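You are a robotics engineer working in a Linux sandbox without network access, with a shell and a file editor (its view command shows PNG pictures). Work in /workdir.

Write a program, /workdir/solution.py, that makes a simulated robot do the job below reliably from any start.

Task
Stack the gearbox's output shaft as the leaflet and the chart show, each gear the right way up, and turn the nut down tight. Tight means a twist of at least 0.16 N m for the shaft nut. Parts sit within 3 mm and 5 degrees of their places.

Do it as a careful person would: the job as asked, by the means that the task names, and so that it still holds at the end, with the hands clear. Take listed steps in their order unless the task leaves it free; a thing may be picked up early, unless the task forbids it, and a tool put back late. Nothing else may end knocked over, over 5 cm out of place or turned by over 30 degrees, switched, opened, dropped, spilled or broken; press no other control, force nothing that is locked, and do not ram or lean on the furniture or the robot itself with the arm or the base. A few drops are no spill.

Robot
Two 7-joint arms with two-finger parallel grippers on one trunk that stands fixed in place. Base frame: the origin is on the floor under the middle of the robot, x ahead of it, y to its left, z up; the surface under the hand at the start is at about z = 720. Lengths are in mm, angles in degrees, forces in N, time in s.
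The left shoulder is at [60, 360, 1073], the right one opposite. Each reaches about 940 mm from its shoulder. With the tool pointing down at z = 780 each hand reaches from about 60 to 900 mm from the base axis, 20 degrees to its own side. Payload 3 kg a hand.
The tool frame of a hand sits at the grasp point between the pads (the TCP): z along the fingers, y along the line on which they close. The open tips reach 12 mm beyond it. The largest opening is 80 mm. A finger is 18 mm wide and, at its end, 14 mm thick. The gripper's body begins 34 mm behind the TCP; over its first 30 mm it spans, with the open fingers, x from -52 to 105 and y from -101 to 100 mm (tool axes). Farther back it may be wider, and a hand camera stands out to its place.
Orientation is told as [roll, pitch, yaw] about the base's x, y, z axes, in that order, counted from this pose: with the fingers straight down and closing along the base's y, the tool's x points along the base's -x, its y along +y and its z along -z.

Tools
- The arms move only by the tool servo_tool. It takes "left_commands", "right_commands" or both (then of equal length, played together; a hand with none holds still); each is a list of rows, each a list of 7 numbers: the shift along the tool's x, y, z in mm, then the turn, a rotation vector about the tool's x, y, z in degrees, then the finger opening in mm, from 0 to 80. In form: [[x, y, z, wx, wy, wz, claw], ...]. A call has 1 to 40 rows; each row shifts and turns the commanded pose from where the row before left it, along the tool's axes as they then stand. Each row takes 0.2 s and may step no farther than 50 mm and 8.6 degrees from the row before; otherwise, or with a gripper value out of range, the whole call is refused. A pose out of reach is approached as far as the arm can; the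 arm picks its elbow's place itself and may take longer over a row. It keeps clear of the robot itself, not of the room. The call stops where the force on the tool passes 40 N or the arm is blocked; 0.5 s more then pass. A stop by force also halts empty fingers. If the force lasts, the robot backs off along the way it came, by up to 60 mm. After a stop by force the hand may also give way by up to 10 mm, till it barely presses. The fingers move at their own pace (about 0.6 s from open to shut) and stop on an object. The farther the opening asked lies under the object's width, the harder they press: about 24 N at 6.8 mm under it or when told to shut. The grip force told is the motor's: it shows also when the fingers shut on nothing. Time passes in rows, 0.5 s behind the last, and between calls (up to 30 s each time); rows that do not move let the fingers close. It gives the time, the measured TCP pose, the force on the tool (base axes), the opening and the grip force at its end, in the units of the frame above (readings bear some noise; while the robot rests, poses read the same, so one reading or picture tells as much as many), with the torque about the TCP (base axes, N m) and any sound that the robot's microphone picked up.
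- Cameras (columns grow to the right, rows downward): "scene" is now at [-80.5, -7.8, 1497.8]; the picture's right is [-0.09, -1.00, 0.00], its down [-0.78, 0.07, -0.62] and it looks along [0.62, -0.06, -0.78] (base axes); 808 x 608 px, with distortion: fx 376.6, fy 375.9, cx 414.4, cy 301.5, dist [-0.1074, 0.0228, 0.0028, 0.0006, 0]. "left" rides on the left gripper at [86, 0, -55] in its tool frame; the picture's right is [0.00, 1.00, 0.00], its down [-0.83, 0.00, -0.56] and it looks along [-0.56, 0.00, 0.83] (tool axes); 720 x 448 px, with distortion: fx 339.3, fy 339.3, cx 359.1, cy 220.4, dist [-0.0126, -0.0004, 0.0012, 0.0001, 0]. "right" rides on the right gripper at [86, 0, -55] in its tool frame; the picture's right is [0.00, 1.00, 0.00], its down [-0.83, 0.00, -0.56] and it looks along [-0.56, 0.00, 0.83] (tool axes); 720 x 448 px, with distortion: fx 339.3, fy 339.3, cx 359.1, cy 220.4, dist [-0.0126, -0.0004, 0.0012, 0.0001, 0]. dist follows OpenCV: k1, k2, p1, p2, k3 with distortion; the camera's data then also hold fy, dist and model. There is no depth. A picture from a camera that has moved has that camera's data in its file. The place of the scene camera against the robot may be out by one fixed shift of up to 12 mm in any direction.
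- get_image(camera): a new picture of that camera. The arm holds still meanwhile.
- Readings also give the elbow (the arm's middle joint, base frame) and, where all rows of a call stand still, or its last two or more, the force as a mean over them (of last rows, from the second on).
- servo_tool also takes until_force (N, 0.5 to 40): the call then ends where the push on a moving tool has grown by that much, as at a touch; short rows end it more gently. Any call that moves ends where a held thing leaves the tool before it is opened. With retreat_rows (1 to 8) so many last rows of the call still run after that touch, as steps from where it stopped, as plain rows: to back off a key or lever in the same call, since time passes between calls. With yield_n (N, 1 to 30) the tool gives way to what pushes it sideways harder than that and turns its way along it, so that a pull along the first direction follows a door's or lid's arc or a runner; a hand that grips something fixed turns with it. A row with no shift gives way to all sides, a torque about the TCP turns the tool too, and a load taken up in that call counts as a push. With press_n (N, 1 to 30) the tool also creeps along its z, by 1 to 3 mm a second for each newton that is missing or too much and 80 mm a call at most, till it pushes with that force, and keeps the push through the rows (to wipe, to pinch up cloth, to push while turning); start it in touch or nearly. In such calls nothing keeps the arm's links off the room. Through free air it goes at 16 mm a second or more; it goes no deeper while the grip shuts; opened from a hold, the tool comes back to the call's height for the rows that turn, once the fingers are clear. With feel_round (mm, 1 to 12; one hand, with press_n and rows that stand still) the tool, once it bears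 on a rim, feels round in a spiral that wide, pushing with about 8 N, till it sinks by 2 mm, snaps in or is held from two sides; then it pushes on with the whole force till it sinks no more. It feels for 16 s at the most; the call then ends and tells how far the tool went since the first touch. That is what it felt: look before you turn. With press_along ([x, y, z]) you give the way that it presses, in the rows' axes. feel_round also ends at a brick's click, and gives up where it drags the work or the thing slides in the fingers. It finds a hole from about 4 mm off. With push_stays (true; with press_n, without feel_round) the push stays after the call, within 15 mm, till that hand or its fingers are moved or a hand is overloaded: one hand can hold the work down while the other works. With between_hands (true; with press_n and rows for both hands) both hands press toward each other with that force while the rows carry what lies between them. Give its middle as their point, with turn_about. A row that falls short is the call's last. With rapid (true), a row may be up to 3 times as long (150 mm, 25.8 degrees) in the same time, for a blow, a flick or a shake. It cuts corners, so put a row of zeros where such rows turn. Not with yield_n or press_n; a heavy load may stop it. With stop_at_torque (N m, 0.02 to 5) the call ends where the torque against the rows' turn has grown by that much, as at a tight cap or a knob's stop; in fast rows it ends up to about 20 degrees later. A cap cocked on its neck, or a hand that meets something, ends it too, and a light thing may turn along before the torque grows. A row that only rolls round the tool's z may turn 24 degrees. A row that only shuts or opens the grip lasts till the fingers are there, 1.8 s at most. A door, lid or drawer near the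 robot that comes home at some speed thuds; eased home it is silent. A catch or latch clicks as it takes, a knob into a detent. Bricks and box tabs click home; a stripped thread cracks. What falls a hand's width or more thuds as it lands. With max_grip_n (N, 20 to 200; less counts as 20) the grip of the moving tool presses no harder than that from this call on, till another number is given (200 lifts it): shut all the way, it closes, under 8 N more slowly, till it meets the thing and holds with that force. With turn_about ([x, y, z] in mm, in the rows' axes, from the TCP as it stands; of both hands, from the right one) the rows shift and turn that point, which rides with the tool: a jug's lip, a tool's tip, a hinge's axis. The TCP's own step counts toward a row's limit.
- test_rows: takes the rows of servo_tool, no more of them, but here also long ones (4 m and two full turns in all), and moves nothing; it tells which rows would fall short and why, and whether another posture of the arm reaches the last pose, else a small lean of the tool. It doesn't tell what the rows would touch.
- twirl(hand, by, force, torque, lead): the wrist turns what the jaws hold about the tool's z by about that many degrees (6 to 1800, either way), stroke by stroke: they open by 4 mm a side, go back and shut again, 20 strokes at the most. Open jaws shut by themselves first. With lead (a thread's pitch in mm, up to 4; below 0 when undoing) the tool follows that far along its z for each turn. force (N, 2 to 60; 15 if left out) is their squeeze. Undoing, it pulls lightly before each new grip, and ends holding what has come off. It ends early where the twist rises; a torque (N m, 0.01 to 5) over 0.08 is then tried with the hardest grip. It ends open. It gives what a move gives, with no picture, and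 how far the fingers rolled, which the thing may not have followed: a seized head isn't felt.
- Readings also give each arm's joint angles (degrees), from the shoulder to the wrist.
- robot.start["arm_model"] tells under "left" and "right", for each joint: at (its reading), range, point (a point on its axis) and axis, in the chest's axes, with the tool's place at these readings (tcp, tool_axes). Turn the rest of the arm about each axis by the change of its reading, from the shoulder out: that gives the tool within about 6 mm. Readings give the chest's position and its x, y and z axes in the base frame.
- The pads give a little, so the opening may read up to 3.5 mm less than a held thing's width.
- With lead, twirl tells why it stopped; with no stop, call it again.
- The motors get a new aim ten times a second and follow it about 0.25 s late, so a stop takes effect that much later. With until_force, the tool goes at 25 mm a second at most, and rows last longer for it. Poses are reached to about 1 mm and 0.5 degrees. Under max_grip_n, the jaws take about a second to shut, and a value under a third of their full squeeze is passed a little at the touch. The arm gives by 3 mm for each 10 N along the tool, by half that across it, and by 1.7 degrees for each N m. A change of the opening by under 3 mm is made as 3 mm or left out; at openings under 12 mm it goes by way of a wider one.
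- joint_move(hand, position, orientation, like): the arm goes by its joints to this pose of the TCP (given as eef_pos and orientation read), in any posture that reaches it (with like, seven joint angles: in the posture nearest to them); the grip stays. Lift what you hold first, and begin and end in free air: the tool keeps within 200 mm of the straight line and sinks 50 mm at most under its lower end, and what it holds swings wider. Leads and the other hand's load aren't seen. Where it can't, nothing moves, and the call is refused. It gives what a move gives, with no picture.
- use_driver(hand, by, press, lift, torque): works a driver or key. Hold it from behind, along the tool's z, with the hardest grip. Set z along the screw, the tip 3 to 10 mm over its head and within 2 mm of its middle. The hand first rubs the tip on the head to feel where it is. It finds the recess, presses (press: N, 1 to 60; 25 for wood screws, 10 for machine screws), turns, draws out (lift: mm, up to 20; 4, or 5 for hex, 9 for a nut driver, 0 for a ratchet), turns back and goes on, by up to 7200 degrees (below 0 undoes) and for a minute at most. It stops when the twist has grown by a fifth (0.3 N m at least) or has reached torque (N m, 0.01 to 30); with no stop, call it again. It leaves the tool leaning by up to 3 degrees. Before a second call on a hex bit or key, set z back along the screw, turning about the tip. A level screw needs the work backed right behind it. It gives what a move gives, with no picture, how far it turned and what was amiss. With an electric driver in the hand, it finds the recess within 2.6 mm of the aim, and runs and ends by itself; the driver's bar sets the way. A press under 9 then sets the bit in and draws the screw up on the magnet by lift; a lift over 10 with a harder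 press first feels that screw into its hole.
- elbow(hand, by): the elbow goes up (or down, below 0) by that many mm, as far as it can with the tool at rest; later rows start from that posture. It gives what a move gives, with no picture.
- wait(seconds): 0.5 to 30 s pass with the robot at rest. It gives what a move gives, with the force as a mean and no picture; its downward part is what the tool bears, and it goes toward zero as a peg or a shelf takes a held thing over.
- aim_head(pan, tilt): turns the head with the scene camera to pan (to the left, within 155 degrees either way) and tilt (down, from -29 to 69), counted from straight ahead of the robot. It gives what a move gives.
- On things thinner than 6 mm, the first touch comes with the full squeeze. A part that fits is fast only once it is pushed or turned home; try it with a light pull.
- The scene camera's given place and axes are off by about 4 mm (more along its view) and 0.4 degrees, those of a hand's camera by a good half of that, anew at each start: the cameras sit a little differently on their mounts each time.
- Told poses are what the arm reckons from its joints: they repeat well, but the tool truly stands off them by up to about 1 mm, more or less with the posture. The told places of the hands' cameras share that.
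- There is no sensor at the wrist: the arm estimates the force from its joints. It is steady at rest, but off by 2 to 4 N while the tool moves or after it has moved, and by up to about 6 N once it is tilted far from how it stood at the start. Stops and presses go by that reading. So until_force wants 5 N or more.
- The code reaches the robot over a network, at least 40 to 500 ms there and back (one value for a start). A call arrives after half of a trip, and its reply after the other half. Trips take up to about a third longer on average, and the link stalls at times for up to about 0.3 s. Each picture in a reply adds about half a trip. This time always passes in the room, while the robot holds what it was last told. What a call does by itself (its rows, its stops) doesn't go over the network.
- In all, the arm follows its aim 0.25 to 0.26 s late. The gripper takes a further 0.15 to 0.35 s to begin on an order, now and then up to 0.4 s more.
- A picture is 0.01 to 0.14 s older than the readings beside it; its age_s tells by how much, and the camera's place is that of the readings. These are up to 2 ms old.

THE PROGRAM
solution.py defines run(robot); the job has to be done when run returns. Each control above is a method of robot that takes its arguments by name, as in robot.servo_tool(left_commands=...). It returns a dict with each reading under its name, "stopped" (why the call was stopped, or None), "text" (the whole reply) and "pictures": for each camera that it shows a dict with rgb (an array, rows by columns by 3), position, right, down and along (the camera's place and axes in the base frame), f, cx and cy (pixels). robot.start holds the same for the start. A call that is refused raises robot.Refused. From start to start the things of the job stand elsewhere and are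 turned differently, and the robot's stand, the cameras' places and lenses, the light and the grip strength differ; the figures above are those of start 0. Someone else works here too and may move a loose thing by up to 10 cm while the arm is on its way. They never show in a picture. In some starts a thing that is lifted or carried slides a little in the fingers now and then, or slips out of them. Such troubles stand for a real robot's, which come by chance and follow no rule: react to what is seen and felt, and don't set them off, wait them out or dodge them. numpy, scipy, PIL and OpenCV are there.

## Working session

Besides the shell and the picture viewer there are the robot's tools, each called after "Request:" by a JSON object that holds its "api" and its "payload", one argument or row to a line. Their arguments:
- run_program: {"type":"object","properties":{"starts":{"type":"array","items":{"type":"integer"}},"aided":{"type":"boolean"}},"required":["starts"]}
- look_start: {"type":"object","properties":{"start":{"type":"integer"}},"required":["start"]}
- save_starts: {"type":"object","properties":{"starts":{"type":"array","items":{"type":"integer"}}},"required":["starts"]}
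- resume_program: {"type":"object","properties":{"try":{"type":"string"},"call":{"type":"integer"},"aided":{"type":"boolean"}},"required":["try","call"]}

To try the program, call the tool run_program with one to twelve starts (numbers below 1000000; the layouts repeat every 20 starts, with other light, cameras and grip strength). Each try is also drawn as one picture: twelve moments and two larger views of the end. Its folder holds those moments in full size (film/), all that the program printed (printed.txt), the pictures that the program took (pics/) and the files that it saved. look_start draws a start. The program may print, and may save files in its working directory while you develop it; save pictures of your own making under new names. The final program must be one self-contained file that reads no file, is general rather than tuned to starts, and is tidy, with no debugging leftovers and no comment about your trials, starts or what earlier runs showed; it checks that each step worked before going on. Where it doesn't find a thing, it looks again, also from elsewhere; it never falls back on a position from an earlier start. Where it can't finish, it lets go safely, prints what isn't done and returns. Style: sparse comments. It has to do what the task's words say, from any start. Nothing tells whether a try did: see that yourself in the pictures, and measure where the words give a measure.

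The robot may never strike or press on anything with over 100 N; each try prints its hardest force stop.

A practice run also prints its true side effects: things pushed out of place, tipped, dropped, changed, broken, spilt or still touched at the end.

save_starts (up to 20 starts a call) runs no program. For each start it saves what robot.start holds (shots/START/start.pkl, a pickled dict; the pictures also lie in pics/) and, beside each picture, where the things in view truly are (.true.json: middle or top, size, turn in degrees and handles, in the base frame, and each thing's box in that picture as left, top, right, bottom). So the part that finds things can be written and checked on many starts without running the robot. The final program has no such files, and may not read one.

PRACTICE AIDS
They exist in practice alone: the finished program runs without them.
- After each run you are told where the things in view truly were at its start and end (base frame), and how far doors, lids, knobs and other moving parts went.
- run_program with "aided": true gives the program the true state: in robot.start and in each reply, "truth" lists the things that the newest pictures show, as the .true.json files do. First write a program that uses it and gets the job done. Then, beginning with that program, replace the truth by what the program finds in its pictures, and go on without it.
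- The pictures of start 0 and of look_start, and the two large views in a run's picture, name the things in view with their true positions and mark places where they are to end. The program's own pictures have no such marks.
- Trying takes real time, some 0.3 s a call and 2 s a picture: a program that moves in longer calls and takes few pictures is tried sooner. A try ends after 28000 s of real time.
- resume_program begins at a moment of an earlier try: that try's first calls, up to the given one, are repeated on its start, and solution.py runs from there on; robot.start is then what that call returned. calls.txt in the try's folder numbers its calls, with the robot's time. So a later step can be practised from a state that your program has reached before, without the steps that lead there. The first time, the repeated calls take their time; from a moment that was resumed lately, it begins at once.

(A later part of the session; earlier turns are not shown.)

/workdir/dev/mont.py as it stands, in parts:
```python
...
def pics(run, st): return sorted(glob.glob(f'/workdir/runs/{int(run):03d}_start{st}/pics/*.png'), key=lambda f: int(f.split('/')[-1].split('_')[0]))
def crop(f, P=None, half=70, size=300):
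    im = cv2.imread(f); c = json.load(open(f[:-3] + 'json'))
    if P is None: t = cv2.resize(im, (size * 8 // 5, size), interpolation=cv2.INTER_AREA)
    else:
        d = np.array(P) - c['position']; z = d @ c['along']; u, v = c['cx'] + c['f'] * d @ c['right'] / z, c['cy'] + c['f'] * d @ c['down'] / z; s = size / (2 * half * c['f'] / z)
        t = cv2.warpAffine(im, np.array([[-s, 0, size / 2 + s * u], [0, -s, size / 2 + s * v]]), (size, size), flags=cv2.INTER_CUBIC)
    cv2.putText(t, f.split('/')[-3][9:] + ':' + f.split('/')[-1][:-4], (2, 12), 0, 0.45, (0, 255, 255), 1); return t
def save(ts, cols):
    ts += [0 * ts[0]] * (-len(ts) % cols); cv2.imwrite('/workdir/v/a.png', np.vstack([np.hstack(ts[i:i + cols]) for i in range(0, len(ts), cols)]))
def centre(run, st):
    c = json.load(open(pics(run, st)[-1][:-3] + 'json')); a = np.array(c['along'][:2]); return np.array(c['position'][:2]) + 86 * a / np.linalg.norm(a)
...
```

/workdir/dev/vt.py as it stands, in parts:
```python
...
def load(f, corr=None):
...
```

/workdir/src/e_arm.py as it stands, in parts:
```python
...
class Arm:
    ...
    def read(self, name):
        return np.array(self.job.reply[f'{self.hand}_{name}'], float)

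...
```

Request:
{"api": "run_program", "payload": {
  "starts": [302,304,307,308,309,312,316,318,325,330,335,341]
}}

```text
start 302: the program ran to its end; ended at 980 s after 523 calls; force stops 0; side effects: none; picture: runs/037_start302/film.png
truly, at the start (base frame, mm): large ball bearing middle [464.0, 348.0, 728.0], turned -120.0 degrees; thrust washer middle [716.0, -168.0, 735.0], turned -91.0 degrees; needle bearing middle [683.0, 112.0, 734.0], turned -43.0 degrees; first gear middle [564.0, -311.0, 734.0], turned 161.0 degrees; brass synchro ring middle [711.0, 254.0, 737.0], turned -83.0 degrees; synchro hub middle [456.0, -48.0, 728.0], turned -21.0 degrees; shift sleeve middle [689.0, -395.0, 730.0], turned 90.0 degrees; brass synchro ring middle [699.0, 348.0, 737.0], turned -83.0 degrees; needle bearing middle [486.0, 259.0, 734.0], turned 18.0 degrees; second gear middle [581.0, 242.0, 734.0], turned -1.0 degrees; thrust washer middle [687.0, 438.0, 735.0], turned -83.0 degrees; third gear middle [465.0, 106.0, 731.0], turned -153.0 degrees; spacer ring middle [464.0, -192.0, 726.0], turned -96.0 degrees; fourth gear middle [580.0, -113.0, 730.0], turned -135.0 degrees; small ball bearing middle [436.0, -285.0, 727.0], turned -63.0 degrees; nut washer middle [718.0, -83.0, 734.0], turned -91.0 degrees
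truly, at the end (base frame, mm): large ball bearing middle [595.0, 50.0, 756.0], turned -119.0 degrees; first gear middle [595.0, 50.0, 782.0], turned -115.0 degrees; shift sleeve middle [595.0, 51.0, 804.0], turned 90.0 degrees; second gear middle [594.0, 50.0, 827.0], turned -1.0 degrees; thrust washer middle [595.0, 50.0, 844.0], turned -40.0 degrees; third gear middle [595.0, 50.0, 856.0], turned -154.0 degrees; fourth gear middle [595.0, 50.0, 889.0], turned -137.0 degrees; small ball bearing middle [595.0, 50.0, 905.0], turned -65.0 degrees; nut washer middle [595.0, 50.0, 914.0], turned 178.0 degrees; shaft nut middle [595.0, 50.0, 922.0], turned -111.0 degrees
Setback after 3 parts: the first gear has been moved.

start 304: the program ran to its end; ended at 1015 s after 545 calls; force stops 0; side effects: none; picture: runs/037_start304/film.png
truly, at the start (base frame, mm): large ball bearing middle [503.0, 458.0, 728.0], turned -110.0 degrees; thrust washer middle [733.0, -279.0, 735.0], turned -93.0 degrees; needle bearing middle [468.0, -33.0, 734.0], turned -136.0 degrees; first gear middle [600.0, -260.0, 734.0], turned -103.0 degrees; brass synchro ring middle [615.0, 254.0, 737.0], turned -100.0 degrees; synchro hub middle [701.0, 3.0, 728.0], turned 0.0 degrees; shift sleeve middle [667.0, -410.0, 730.0], turned -150.0 degrees; brass synchro ring middle [632.0, 348.0, 737.0], turned -100.0 degrees; needle bearing middle [450.0, 65.0, 734.0], turned 135.0 degrees; second gear middle [475.0, 254.0, 734.0], turned 94.0 degrees; thrust washer middle [648.0, 436.0, 735.0], turned -100.0 degrees; third gear middle [565.0, 136.0, 731.0], turned 167.0 degrees; spacer ring middle [526.0, -448.0, 726.0], turned 64.0 degrees; fourth gear middle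 [551.0, -98.0, 730.0], turned -10.0 degrees; small ball bearing middle [480.0, -185.0, 727.0], turned 172.0 degrees; nut washer middle [737.0, -194.0, 734.0], turned -93.0 degrees
truly, at the end (base frame, mm): large ball bearing middle [595.0, 0.0, 756.0], turned -111.0 degrees; first gear middle [595.0, 0.0, 782.0], turned -103.0 degrees; shift sleeve middle [595.0, 0.0, 804.0], turned -148.0 degrees; second gear middle [595.0, 1.0, 827.0], turned 90.0 degrees; third gear middle [595.0, 0.0, 856.0], turned -165.0 degrees; fourth gear middle [595.0, 0.0, 888.0], turned -86.0 degrees; small ball bearing middle [595.0, 0.0, 905.0], turned 170.0 degrees; shaft nut middle [595.0, 0.0, 922.0], turned -116.0 degrees; ribbed board middle [632.0, 346.0, 726.0], turned -100.0 degrees
Setback after 16 parts: the nut has been moved.

start 307: the program ran to its end; ended at 864 s after 474 calls; force stops 0; side effects: none; picture: runs/037_start307/film.png
truly, at the start (base frame, mm): large ball bearing middle [702.0, 523.0, 728.0], turned 168.0 degrees; thrust washer middle [759.0, -257.0, 735.0], turned -89.0 degrees; needle bearing middle [513.0, -167.0, 734.0], turned 63.0 degrees; first gear middle [622.0, -272.0, 734.0], turned -112.0 degrees; brass synchro ring middle [819.0, 189.0, 737.0], turned -78.0 degrees; synchro hub middle [678.0, 306.0, 728.0], turned 50.0 degrees; shift sleeve middle [558.0, -489.0, 730.0], turned 1.0 degrees; brass synchro ring middle [799.0, 282.0, 737.0], turned -78.0 degrees; needle bearing middle [604.0, 407.0, 734.0], turned -73.0 degrees; second gear middle [554.0, 297.0, 734.0], turned 37.0 degrees; thrust washer middle [780.0, 370.0, 735.0], turned -78.0 degrees; third gear middle [551.0, 146.0, 731.0], turned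 162.0 degrees; spacer ring middle [665.0, -168.0, 726.0], turned 118.0 degrees; fourth gear middle [651.0, -90.0, 730.0], turned -21.0 degrees; small ball bearing middle [816.0, -407.0, 727.0], turned -44.0 degrees; nut washer middle [758.0, -172.0, 734.0], turned -89.0 degrees
truly, at the end (base frame, mm): large ball bearing middle [645.0, 50.0, 756.0], turned 169.0 degrees; first gear middle [644.0, 50.0, 782.0], turned -110.0 degrees; shift sleeve middle [644.0, 50.0, 804.0], turned 1.0 degrees; second gear middle [646.0, 50.0, 827.0], turned 35.0 degrees; thrust washer middle [645.0, 50.0, 844.0], turned 2.0 degrees; third gear middle [645.0, 50.0, 856.0], turned 162.0 degrees; spacer ring middle [645.0, 50.0, 873.0], turned 147.0 degrees; fourth gear middle [645.0, 50.0, 889.0], turned 23.0 degrees; small ball bearing middle [645.0, 50.0, 906.0], turned -45.0 degrees; nut washer middle [645.0, 50.0, 914.0], turned 178.0 degrees; shaft nut middle [645.0, 50.0, 922.0], turned 21.0 degrees

start 308: the program ran to its end; ended at 1050 s after 593 calls; force stops 0; side effects: none; picture: runs/037_start308/film.png
truly, at the start (base frame, mm): large ball bearing middle [605.0, 347.0, 728.0], turned 15.0 degrees; thrust washer middle [727.0, -296.0, 735.0], turned -91.0 degrees; needle bearing middle [611.0, -180.0, 734.0], turned -159.0 degrees; first gear middle [607.0, -330.0, 734.0], turned 139.0 degrees; brass synchro ring middle [727.0, 131.0, 737.0], turned -94.0 degrees; synchro hub middle [468.0, 44.0, 728.0], turned 1.0 degrees; shift sleeve middle [552.0, -522.0, 730.0], turned -31.0 degrees; brass synchro ring middle [734.0, 226.0, 737.0], turned -94.0 degrees; needle bearing middle [538.0, 440.0, 734.0], turned 58.0 degrees;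 second gear middle [499.0, 329.0, 734.0], turned 158.0 degrees; thrust washer middle [740.0, 316.0, 735.0], turned -94.0 degrees; third gear middle [519.0, 137.0, 731.0], turned -105.0 degrees; spacer ring middle [739.0, -54.0, 726.0], turned -103.0 degrees; fourth gear middle [484.0, -219.0, 730.0], turned 113.0 degrees; small ball bearing middle [469.0, -375.0, 727.0], turned -153.0 degrees; nut washer middle [729.0, -211.0, 734.0], turned -91.0 degrees
truly, at the end (base frame, mm): large ball bearing middle [595.0, 0.0, 756.0], turned 14.0 degrees; first gear middle [595.0, 0.0, 782.0], turned -125.0 degrees; shift sleeve middle [595.0, -1.0, 804.0], turned -29.0 degrees; second gear middle [595.0, 0.0, 827.0], turned -100.0 degrees; third gear middle [595.0, 0.0, 856.0], turned -106.0 degrees; fourth gear middle [595.0, 0.0, 889.0], turned -171.0 degrees; small ball bearing middle [595.0, 0.0, 906.0], turned -154.0 degrees; nut washer middle [595.0, 0.0, 914.0], turned 177.0 degrees; shaft nut middle [595.0, 0.0, 922.0], turned -107.0 degrees
Setback after 3 parts: stopped in row 3 (right hand): the held thing left the tool.
Setback after 9 parts: stopped in row 5 (left hand): the held thing left the tool.
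Setback after 12 parts: the spacer is not where it was.
Setback after 13 parts: stopped in row 3 (right hand): the held thing left the tool.

start 309: the program ran to its end; ended at 1344 s after 638 calls; force stops 0; side effects: none; picture: runs/037_start309/film.png
truly, at the start (base frame, mm): large ball bearing middle [624.0, 212.0, 728.0], turned 99.0 degrees; thrust washer middle [740.0, -300.0, 735.0], turned -93.0 degrees; needle bearing middle [723.0, 63.0, 734.0], turned 96.0 degrees; first gear middle [528.0, -246.0, 734.0], turned -180.0 degrees; brass synchro ring middle [718.0, 165.0, 737.0], turned -98.0 degrees; synchro hub middle [504.0, 70.0, 728.0], turned 166.0 degrees; shift sleeve middle [601.0, -415.0, 730.0], turned 116.0 degrees; brass synchro ring middle [731.0, 260.0, 737.0], turned -98.0 degrees; needle bearing middle [441.0, 176.0, 734.0], turned -40.0 degrees; second gear middle [510.0, 301.0, 734.0], turned 117.0 degrees; thrust washer middle [744.0, 349.0, 735.0], turned -98.0 degrees; third gear middle [596.0, 104.0, 731.0], turned 109.0 degrees; spacer ring middle [438.0, -140.0, 726.0], turned -67.0 degrees; fourth gear middle [741.0, -90.0, 730.0], turned 69.0 degrees; small ball bearing middle [548.0, -128.0, 727.0], turned -171.0 degrees; nut washer middle [745.0, -215.0, 734.0], turned -93.0 degrees
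truly, at the end (base frame, mm): large ball bearing middle [595.0, 0.0, 756.0], turned 97.0 degrees; first gear middle [596.0, -1.0, 782.0], turned -178.0 degrees; shift sleeve middle [595.0, 0.0, 804.0], turned 46.0 degrees; second gear middle [595.0, -1.0, 827.0], turned 114.0 degrees; third gear middle [595.0, 0.0, 856.0], turned 169.0 degrees; fourth gear middle [595.0, 0.0, 889.0], turned 137.0 degrees; small ball bearing middle [595.0, 0.0, 906.0], turned 128.0 degrees; nut washer middle [595.0, 0.0, 914.0], turned 178.0 degrees; shaft nut middle [595.0, 0.0, 922.0], turned -159.0 degrees
Setback after 2 parts: stopped in row 3 (left hand): the held thing left the tool.
Setback after 6 parts: stopped in row 3 (right hand): the held thing left the tool.
Setback after 6 parts: stopped in row 6 (right hand): the held thing left the tool.
Setback after 7 parts: stopped (left hand): the held thing left the tool.
Setback after 13 parts: stopped in row 4 (right hand): the held thing left the tool.

start 312: the program ran to its end; ended at 842 s after 488 calls; force stops 0; side effects: none; picture: runs/037_start312/film.png
truly, at the start (base frame, mm): large ball bearing middle [595.0, 400.0, 728.0], turned 135.0 degrees; thrust washer middle [669.0, -345.0, 735.0], turned -95.0 degrees; needle bearing middle [481.0, -47.0, 734.0], turned 104.0 degrees; first gear middle [497.0, -234.0, 734.0], turned -94.0 degrees; brass synchro ring middle [735.0, 164.0, 737.0], turned -87.0 degrees; synchro hub middle [474.0, -122.0, 728.0], turned 101.0 degrees; shift sleeve middle [560.0, -512.0, 730.0], turned -37.0 degrees; brass synchro ring middle [730.0, 259.0, 737.0], turned -87.0 degrees; needle bearing middle [465.0, 326.0, 734.0], turned -80.0 degrees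; second gear middle [558.0, 231.0, 734.0], turned -165.0 degrees; thrust washer middle [726.0, 349.0, 735.0], turned -87.0 degrees; third gear middle [549.0, 109.0, 731.0], turned 136.0 degrees; spacer ring middle [631.0, -172.0, 726.0], turned -147.0 degrees; fourth gear middle [683.0, -90.0, 730.0], turned 124.0 degrees; small ball bearing middle [582.0, -404.0, 727.0], turned 177.0 degrees; nut washer middle [676.0, -260.0, 734.0], turned -95.0 degrees
truly, at the end (base frame, mm): large ball bearing middle [595.0, -50.0, 756.0], turned 132.0 degrees; first gear middle [595.0, -51.0, 782.0], turned -90.0 degrees; brass synchro ring middle [595.0, -51.0, 793.0], turned 1.0 degrees; shift sleeve middle [595.0, -50.0, 804.0], turned -38.0 degrees; brass synchro ring middle [595.0, -50.0, 817.0], turned -29.0 degrees; second gear middle [595.0, -50.0, 827.0], turned -165.0 degrees; thrust washer middle [595.0, -50.0, 844.0], turned -2.0 degrees; third gear middle [595.0, -50.0, 856.0], turned 121.0 degrees; spacer ring middle [595.0, -50.0, 873.0], turned -118.0 degrees; fourth gear middle [595.0, -50.0, 889.0], turned 4.0 degrees; small ball bearing middle [595.0, -50.0, 906.0], turned 177.0 degrees; nut washer middle [595.0, -50.0, 914.0], turned 179.0 degrees; shaft nut middle [595.0, -50.0, 924.0], turned 30.0 degrees

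start 316: the program ran to its end; ended at 858 s after 473 calls; force stops 0; side effects: none; picture: runs/037_start316/film.png
truly, at the start (base frame, mm): large ball bearing middle [414.0, 175.0, 728.0], turned 163.0 degrees; thrust washer middle [628.0, -238.0, 735.0], turned -123.0 degrees; needle bearing middle [395.0, -66.0, 734.0], turned 69.0 degrees; first gear middle [447.0, -203.0, 734.0], turned 159.0 degrees; brass synchro ring middle [651.0, 221.0, 737.0], turned -90.0 degrees; synchro hub middle [669.0, 92.0, 728.0], turned 159.0 degrees; shift sleeve middle [655.0, -375.0, 730.0], turned -93.0 degrees; brass synchro ring middle [651.0, 316.0, 737.0], turned -90.0 degrees; needle bearing middle [487.0, 410.0, 734.0], turned -131.0 degrees; second gear middle [400.0, 483.0, 734.0], turned -18.0 degrees; thrust washer middle [651.0, 406.0, 735.0], turned -90.0 degrees; third gear middle [524.0, 272.0, 731.0], turned 37.0 degrees; spacer ring middle [483.0, -5.0, 726.0], turned 178.0 degrees; fourth gear middle [617.0, 2.0, 730.0], turned 59.0 degrees; small ball bearing middle [404.0, 32.0, 727.0], turned 23.0 degrees; nut washer middle [674.0, -166.0, 734.0], turned -123.0 degrees
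truly, at the end (base frame, mm): large ball bearing middle [545.0, 100.0, 756.0], turned 164.0 degrees; first gear middle [545.0, 100.0, 782.0], turned 158.0 degrees; shift sleeve middle [545.0, 100.0, 804.0], turned -93.0 degrees; second gear middle [545.0, 100.0, 827.0], turned -18.0 degrees; third gear middle [545.0, 100.0, 856.0], turned 38.0 degrees; fourth gear middle [545.0, 100.0, 889.0], turned -76.0 degrees; small ball bearing middle [545.0, 100.0, 906.0], turned 24.0 degrees; nut washer middle [545.0, 100.0, 914.0], turned -180.0 degrees; shaft nut middle [545.0, 100.0, 924.0], turned -150.0 degrees

start 318: the program ran to its end; ended at 1002 s after 512 calls; force stops 0; side effects: none; picture: runs/037_start318/film.png
truly, at the start (base frame, mm): large ball bearing middle [562.0, 42.0, 728.0], turned 148.0 degrees; thrust washer middle [681.0, -328.0, 735.0], turned -113.0 degrees; needle bearing middle [479.0, -23.0, 734.0], turned -151.0 degrees; first gear middle [543.0, -279.0, 734.0], turned -77.0 degrees; brass synchro ring middle [662.0, 243.0, 737.0], turned -91.0 degrees; synchro hub middle [754.0, 94.0, 728.0], turned -61.0 degrees; shift sleeve middle [554.0, -459.0, 730.0], turned -11.0 degrees; brass synchro ring middle [663.0, 338.0, 737.0], turned -91.0 degrees; needle bearing middle [807.0, 361.0, 734.0], turned 142.0 degrees; second gear middle [553.0, 334.0, 734.0], turned -19.0 degrees; thrust washer middle [664.0, 428.0, 735.0], turned -91.0 degrees; third gear middle [645.0, 145.0, 731.0], turned -101.0 degrees; spacer ring middle [533.0, -125.0, 726.0], turned -45.0 degrees; fourth gear middle [560.0, -49.0, 730.0], turned 174.0 degrees; small ball bearing middle [651.0, -145.0, 727.0], turned 8.0 degrees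; nut washer middle [714.0, -250.0, 734.0], turned -113.0 degrees
truly, at the end (base frame, mm): large ball bearing middle [645.0, 0.0, 756.0], turned -47.0 degrees; first gear middle [645.0, 0.0, 782.0], turned -74.0 degrees; brass synchro ring middle [645.0, -1.0, 793.0], turned -1.0 degrees; shift sleeve middle [645.0, 0.0, 804.0], turned -12.0 degrees; brass synchro ring middle [645.0, 0.0, 816.0], turned 180.0 degrees; second gear middle [645.0, 0.0, 827.0], turned -18.0 degrees; thrust washer middle [645.0, 0.0, 844.0], turned 178.0 degrees; third gear middle [645.0, 0.0, 856.0], turned -147.0 degrees; fourth gear middle [645.0, 0.0, 889.0], turned 158.0 degrees; small ball bearing middle [645.0, 0.0, 906.0], turned 52.0 degrees; nut washer middle [645.0, 0.0, 914.0], turned 178.0 degrees; shaft nut middle [645.0, 0.0, 922.0], turned 139.0 degrees
Setback after 0 parts: the fourth gear has been moved.

start 325: the program ran to its end; ended at 924 s after 462 calls; force stops 0; side effects: none; picture: runs/037_start325/film.png
truly, at the start (base frame, mm): large ball bearing middle [472.0, 432.0, 728.0], turned -121.0 degrees; thrust washer middle [599.0, -309.0, 735.0], turned -87.0 degrees; needle bearing middle [307.0, -123.0, 734.0], turned -123.0 degrees; first gear middle [407.0, -306.0, 734.0], turned -172.0 degrees; brass synchro ring middle [559.0, 72.0, 737.0], turned -91.0 degrees; synchro hub middle [274.0, 129.0, 728.0], turned -100.0 degrees; shift sleeve middle [486.0, -437.0, 730.0], turned 130.0 degrees; brass synchro ring middle [561.0, 167.0, 737.0], turned -91.0 degrees; needle bearing middle [308.0, 269.0, 734.0], turned -159.0 degrees; second gear middle [391.0, 200.0, 734.0], turned -11.0 degrees; thrust washer middle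 [562.0, 257.0, 735.0], turned -91.0 degrees; third gear middle [373.0, 59.0, 731.0], turned -144.0 degrees; spacer ring middle [502.0, -172.0, 726.0], turned -45.0 degrees; fourth gear middle [392.0, -157.0, 730.0], turned 67.0 degrees; small ball bearing middle [292.0, -395.0, 727.0], turned 102.0 degrees; nut washer middle [594.0, -224.0, 734.0], turned -87.0 degrees
truly, at the end (base frame, mm): first gear middle [445.0, -49.0, 782.0], turned -175.0 degrees; shift sleeve middle [446.0, -50.0, 804.0], turned 130.0 degrees; second gear middle [445.0, -50.0, 827.0], turned -9.0 degrees; thrust washer middle [445.0, -50.0, 844.0], turned -42.0 degrees; third gear middle [445.0, -50.0, 856.0], turned -129.0 degrees; spacer ring middle [445.0, -50.0, 873.0], turned -30.0 degrees; fourth gear middle [445.0, -50.0, 889.0], turned -6.0 degrees; small ball bearing middle [445.0, -50.0, 906.0], turned 102.0 degrees; nut washer middle [445.0, -50.0, 914.0], turned -89.0 degrees; shaft nut middle [445.0, -50.0, 924.0], turned -90.0 degrees

start 330: the program ran to its end; ended at 1061 s after 508 calls; force stops 0; side effects: none; picture: runs/037_start330/film.png
truly, at the start (base frame, mm): large ball bearing middle [545.0, 436.0, 728.0], turned -24.0 degrees; thrust washer middle [785.0, -296.0, 735.0], turned -98.0 degrees; needle bearing middle [601.0, -347.0, 734.0], turned 65.0 degrees; first gear middle [642.0, -235.0, 734.0], turned 106.0 degrees; brass synchro ring middle [754.0, 144.0, 737.0], turned -91.0 degrees; synchro hub middle [544.0, -113.0, 728.0], turned -12.0 degrees; shift sleeve middle [518.0, -224.0, 730.0], turned -158.0 degrees; brass synchro ring middle [756.0, 239.0, 737.0], turned -91.0 degrees; needle bearing middle [500.0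, -14.0, 734.0], turned 51.0 degrees; second gear middle [597.0, 282.0, 734.0], turned -76.0 degrees; thrust washer middle [758.0, 329.0, 735.0], turned -91.0 degrees; third gear middle [730.0, 42.0, 731.0], turned 55.0 degrees; spacer ring middle [747.0, -65.0, 726.0], turned 171.0 degrees; fourth gear middle [638.0, -120.0, 730.0], turned 134.0 degrees; small ball bearing middle [475.0, -391.0, 727.0], turned 84.0 degrees; nut washer middle [797.0, -212.0, 734.0], turned -98.0 degrees
truly, at the end (base frame, mm): large ball bearing middle [645.0, 0.0, 756.0], turned -25.0 degrees; first gear middle [644.0, 0.0, 782.0], turned 101.0 degrees; brass synchro ring middle [645.0, 1.0, 793.0], turned -8.0 degrees; shift sleeve middle [645.0, 0.0, 804.0], turned -156.0 degrees; brass synchro ring middle [644.0, 0.0, 816.0], turned -1.0 degrees; second gear middle [645.0, 0.0, 827.0], turned -75.0 degrees; third gear middle [645.0, 0.0, 856.0], turned 116.0 degrees; fourth gear middle [645.0, 0.0, 889.0], turned 43.0 degrees; small ball bearing middle [645.0, 0.0, 906.0], turned 83.0 degrees; nut washer middle [645.0, 0.0, 914.0], turned -94.0 degrees; shaft nut middle [645.0, 0.0, 922.0], turned -157.0 degrees
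Setback after 11 parts: stopped in row 4 (left hand): the held thing left the tool.

start 335: the program ran to its end; ended at 895 s after 474 calls; force stops 0; side effects: none; picture: runs/037_start335/film.png
truly, at the start (base frame, mm): large ball bearing middle [493.0, 419.0, 728.0], turned 141.0 degrees; thrust washer middle [592.0, -314.0, 735.0], turned -96.0 degrees; needle bearing middle [309.0, -108.0, 734.0], turned -39.0 degrees; first gear middle [494.0, -345.0, 734.0], turned -88.0 degrees; brass synchro ring middle [644.0, 112.0, 737.0], turned -89.0 degrees; synchro hub middle [361.0, 25.0, 728.0], turned 130.0 degrees; shift sleeve middle [518.0, -450.0, 730.0], turned -9.0 degrees; brass synchro ring middle [642.0, 207.0, 737.0], turned -89.0 degrees; needle bearing middle [359.0, 239.0, 734.0], turned 10.0 degrees; second gear middle [440.0, 243.0, 734.0], turned 91.0 degrees; thrust washer middle [641.0, 297.0, 735.0], turned -89.0 degrees; third gear middle [475.0, 103.0, 731.0], turned 60.0 degrees; spacer ring middle [392.0, -84.0, 726.0], turned -146.0 degrees; fourth gear middle [462.0, -238.0, 730.0], turned -142.0 degrees; small ball bearing middle [337.0, -475.0, 727.0], turned 45.0 degrees; nut washer middle [600.0, -229.0, 734.0], turned -96.0 degrees
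truly, at the end (base frame, mm): large ball bearing middle [495.0, -50.0, 756.0], turned 140.0 degrees; first gear middle [495.0, -49.0, 782.0], turned -93.0 degrees; shift sleeve middle [495.0, -50.0, 804.0], turned -9.0 degrees; second gear middle [494.0, -50.0, 827.0], turned -162.0 degrees; thrust washer middle [495.0, -50.0, 844.0], turned -91.0 degrees; third gear middle [495.0, -50.0, 856.0], turned 89.0 degrees; fourth gear middle [495.0, -50.0, 889.0], turned -142.0 degrees; small ball bearing middle [495.0, -50.0, 906.0], turned 44.0 degrees; nut washer middle [495.0, -50.0, 914.0], turned 177.0 degrees; shaft nut middle [495.0, -50.0, 922.0], turned 75.0 degrees
Setback after 9 parts: stopped in row 4 (left hand): the held thing left the tool.

start 341: the program ran to its end; ended at 933 s after 523 calls; force stops 1, the hardest at 40 N; side effects: none; picture: runs/037_start341/film.png
truly, at the start (base frame, mm): large ball bearing middle [385.0, 104.0, 728.0], turned 55.0 degrees; thrust washer middle [541.0, -54.0, 735.0], turned -83.0 degrees; needle bearing middle [427.0, 227.0, 734.0], turned -134.0 degrees; first gear middle [489.0, -167.0, 734.0], turned -82.0 degrees; brass synchro ring middle [612.0, 359.0, 737.0], turned -90.0 degrees; synchro hub middle [401.0, 620.0, 728.0], turned -159.0 degrees; shift sleeve middle [455.0, -293.0, 730.0], turned -15.0 degrees; brass synchro ring middle [613.0, 454.0, 737.0], turned -90.0 degrees; needle bearing middle [532.0, 465.0, 734.0], turned -155.0 degrees; second gear middle [323.0, 401.0, 734.0], turned 58.0 degrees; thrust washer middle [614.0, 544.0, 735.0], turned -90.0 degrees; third gear middle [438.0, 367.0, 731.0], turned 34.0 degrees; spacer ring middle [335.0, -275.0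, 726.0], turned -175.0 degrees; fourth gear middle [429.0, -49.0, 730.0], turned -13.0 degrees; small ball bearing middle [332.0, 11.0, 727.0], turned -91.0 degrees; nut washer middle [531.0, 31.0, 734.0], turned -83.0 degrees
truly, at the end (base frame, mm): large ball bearing middle [495.0, 150.0, 756.0], turned 50.0 degrees; first gear middle [495.0, 149.0, 782.0], turned -81.0 degrees; shift sleeve middle [495.0, 150.0, 804.0], turned -13.0 degrees; second gear middle [495.0, 150.0, 827.0], turned 58.0 degrees; third gear middle [495.0, 150.0, 856.0], turned 133.0 degrees; fourth gear middle [495.0, 150.0, 889.0], turned -13.0 degrees; small ball bearing middle [495.0, 150.0, 906.0], turned -91.0 degrees; nut washer middle [495.0, 150.0, 914.0], turned 171.0 degrees; shaft nut middle [495.0, 150.0, 924.0], turned -150.0 degrees; ribbed board middle [613.0, 452.0, 726.0], turned -90.0 degrees
Setback after 11 parts: stopped in row 5 (left hand): the held thing left the tool.
```

```bash
cd /workdir && cat > dev/chk.py <<'E'
exec(open('/workdir/dev/mont.py').read())
def at_shaft(run, st):
    """The last picture of each visit to the shaft."""
    C = centre(run, st); out, prev = [], None
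    for f in pics(run, st):
        c = json.load(open(f[:-3] + 'json')); p = np.array(c['position'])
        here = 950 < p[2] < 1050 and np.linalg.norm(p[:2] - C - [-86, 0]) < 12
        if prev and not here: out.append(prev)
        prev = f if here else None
    return out
if __name__ == '__main__':
    run = int(sys.argv[1]); ts = []
    for s in sys.argv[2:]:
        fs = at_shaft(run, s); C = centre(run, s)
        fs = [f for f in fs if json.load(open(f[:-3] + 'json'))['position'][2] < 975]
        print(s, len(fs))
        ts += [crop(fs[i], [*C, z], 50, 260) for i, z in ((3, 790), (-5, 835), (-3, 862), (-1, 893))] + [crop(pics(run, s)[-1], [*C, 885], 60, 260)]
    save(ts, 5)
E
python3 dev/chk.py 37 308 309 330 335 341
```

```text
308 14
309 14
330 14
335 14
341 14
```

View /workdir/v/a.png

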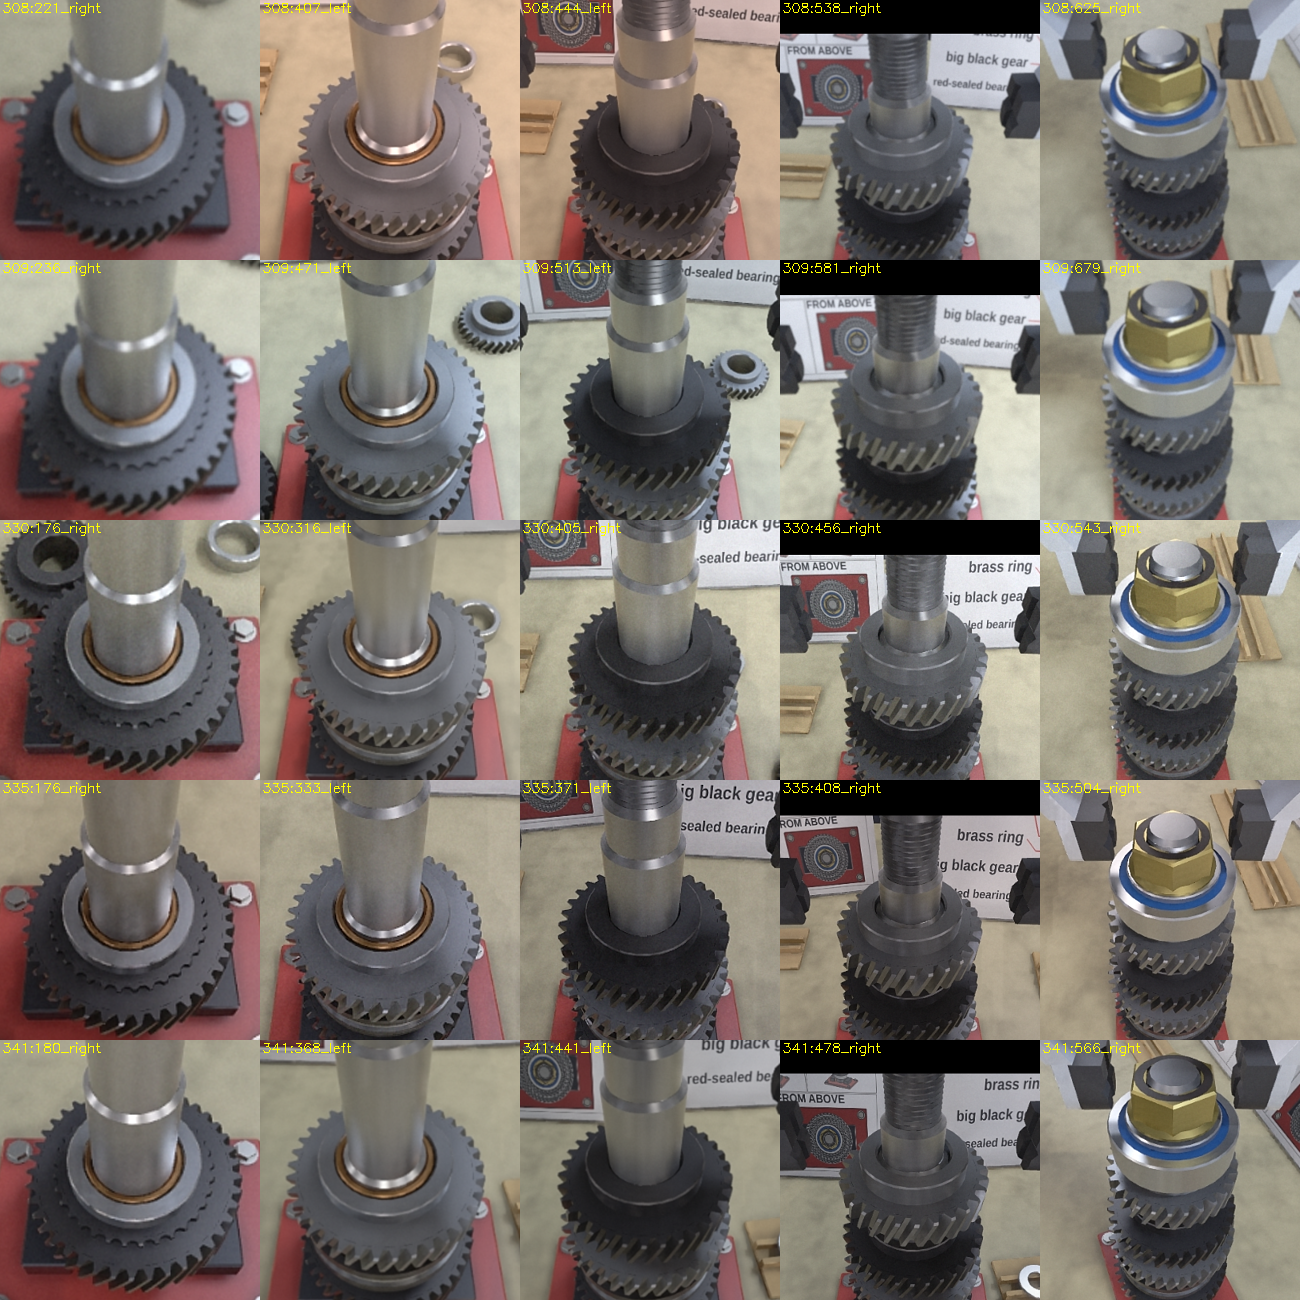

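```bash
cd /workdir && cmp solution.py dev/final_037.py && echo same && python3 -c "import ast;ast.parse(open('solution.py').read())" && wc -l solution.py && python3 dev/chk.py 37 302 304 307 312 316 318 325 && cmp solution.py dev/final_037.py && ls -la v/a.png
```

```text
same
1519 solution.py
302 14
304 14
307 14
312 14
316 14
318 14
325 14
-rw-r--r-- 1 agent agent 3655710 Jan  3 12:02 v/a.png
```

View /workdir/v/a.png

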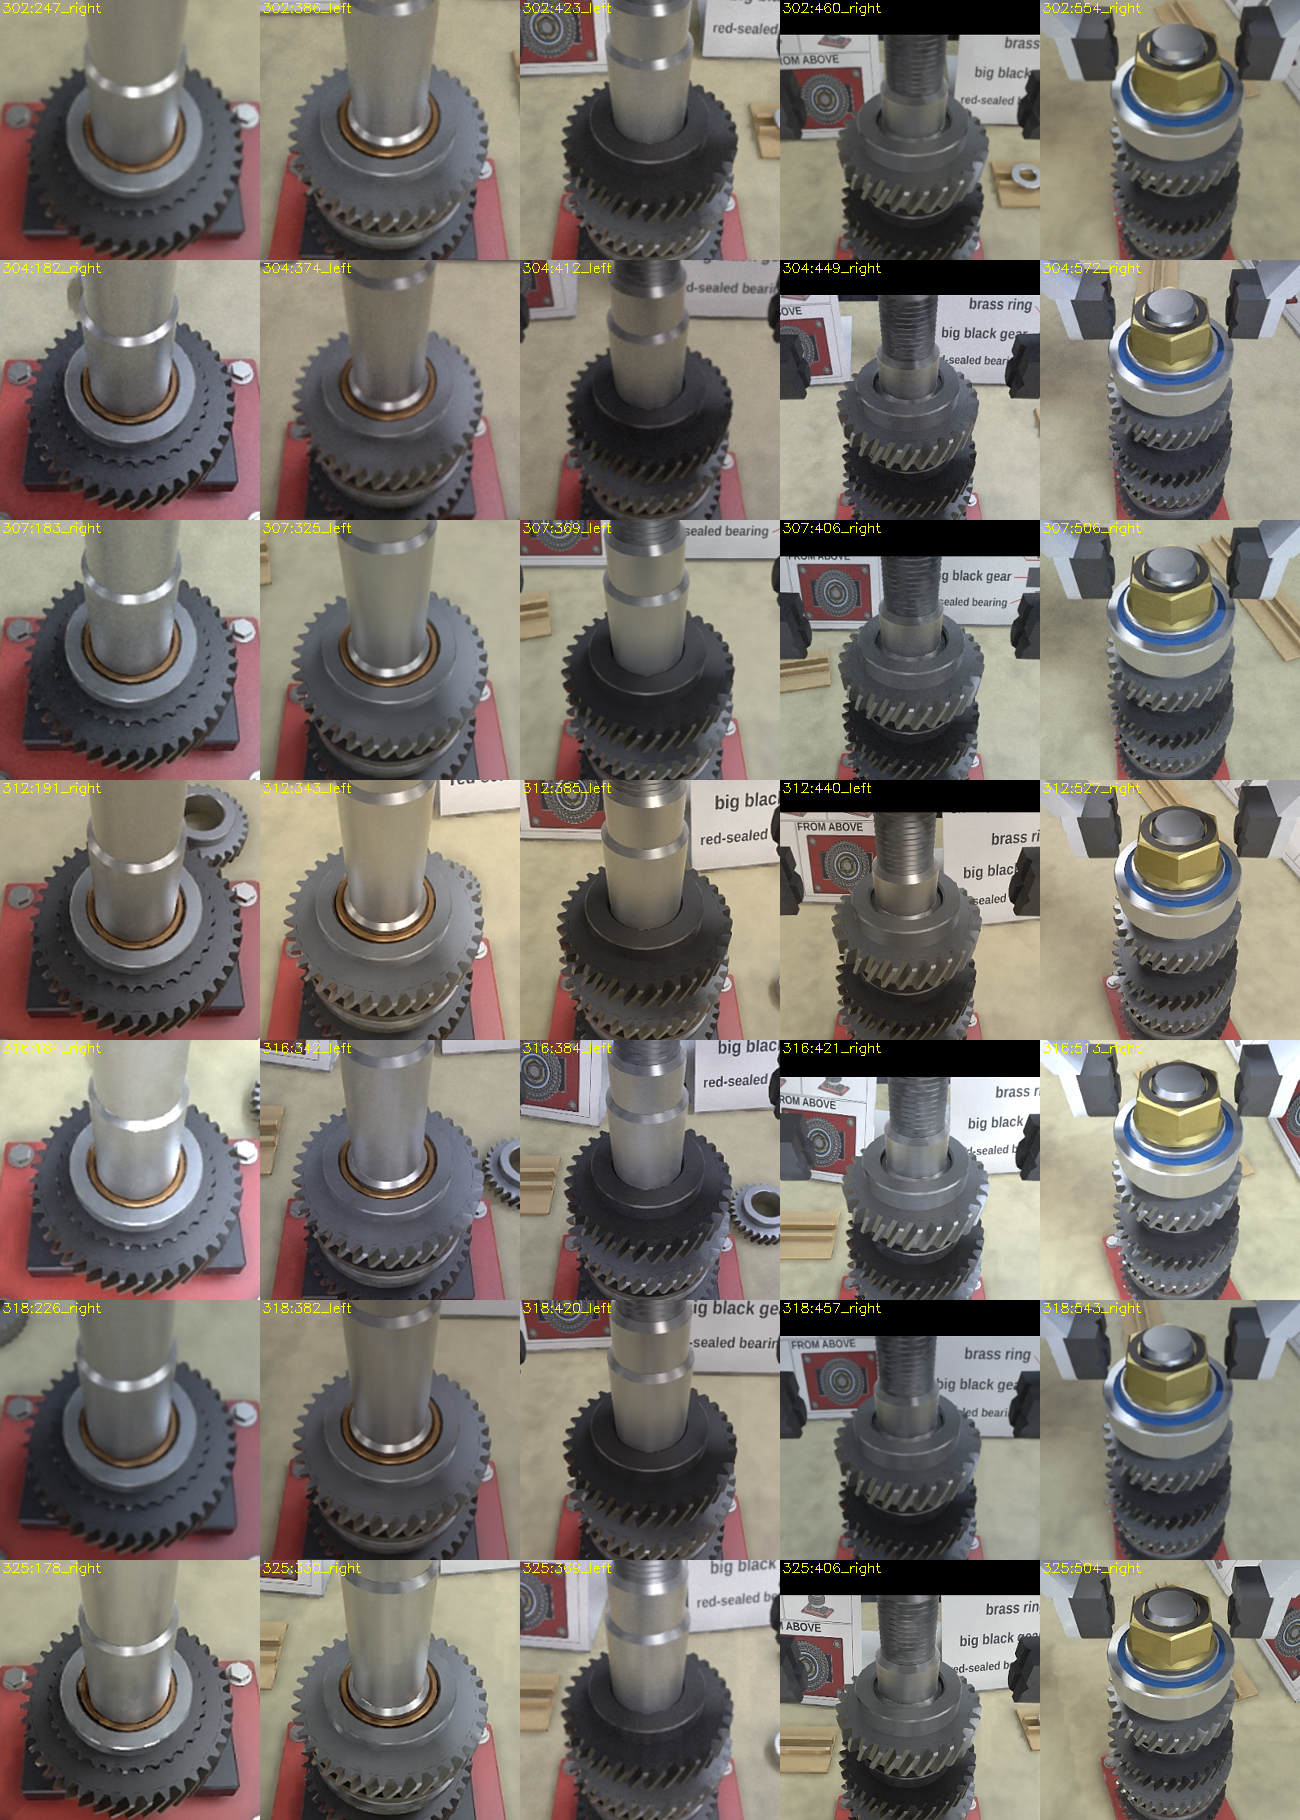

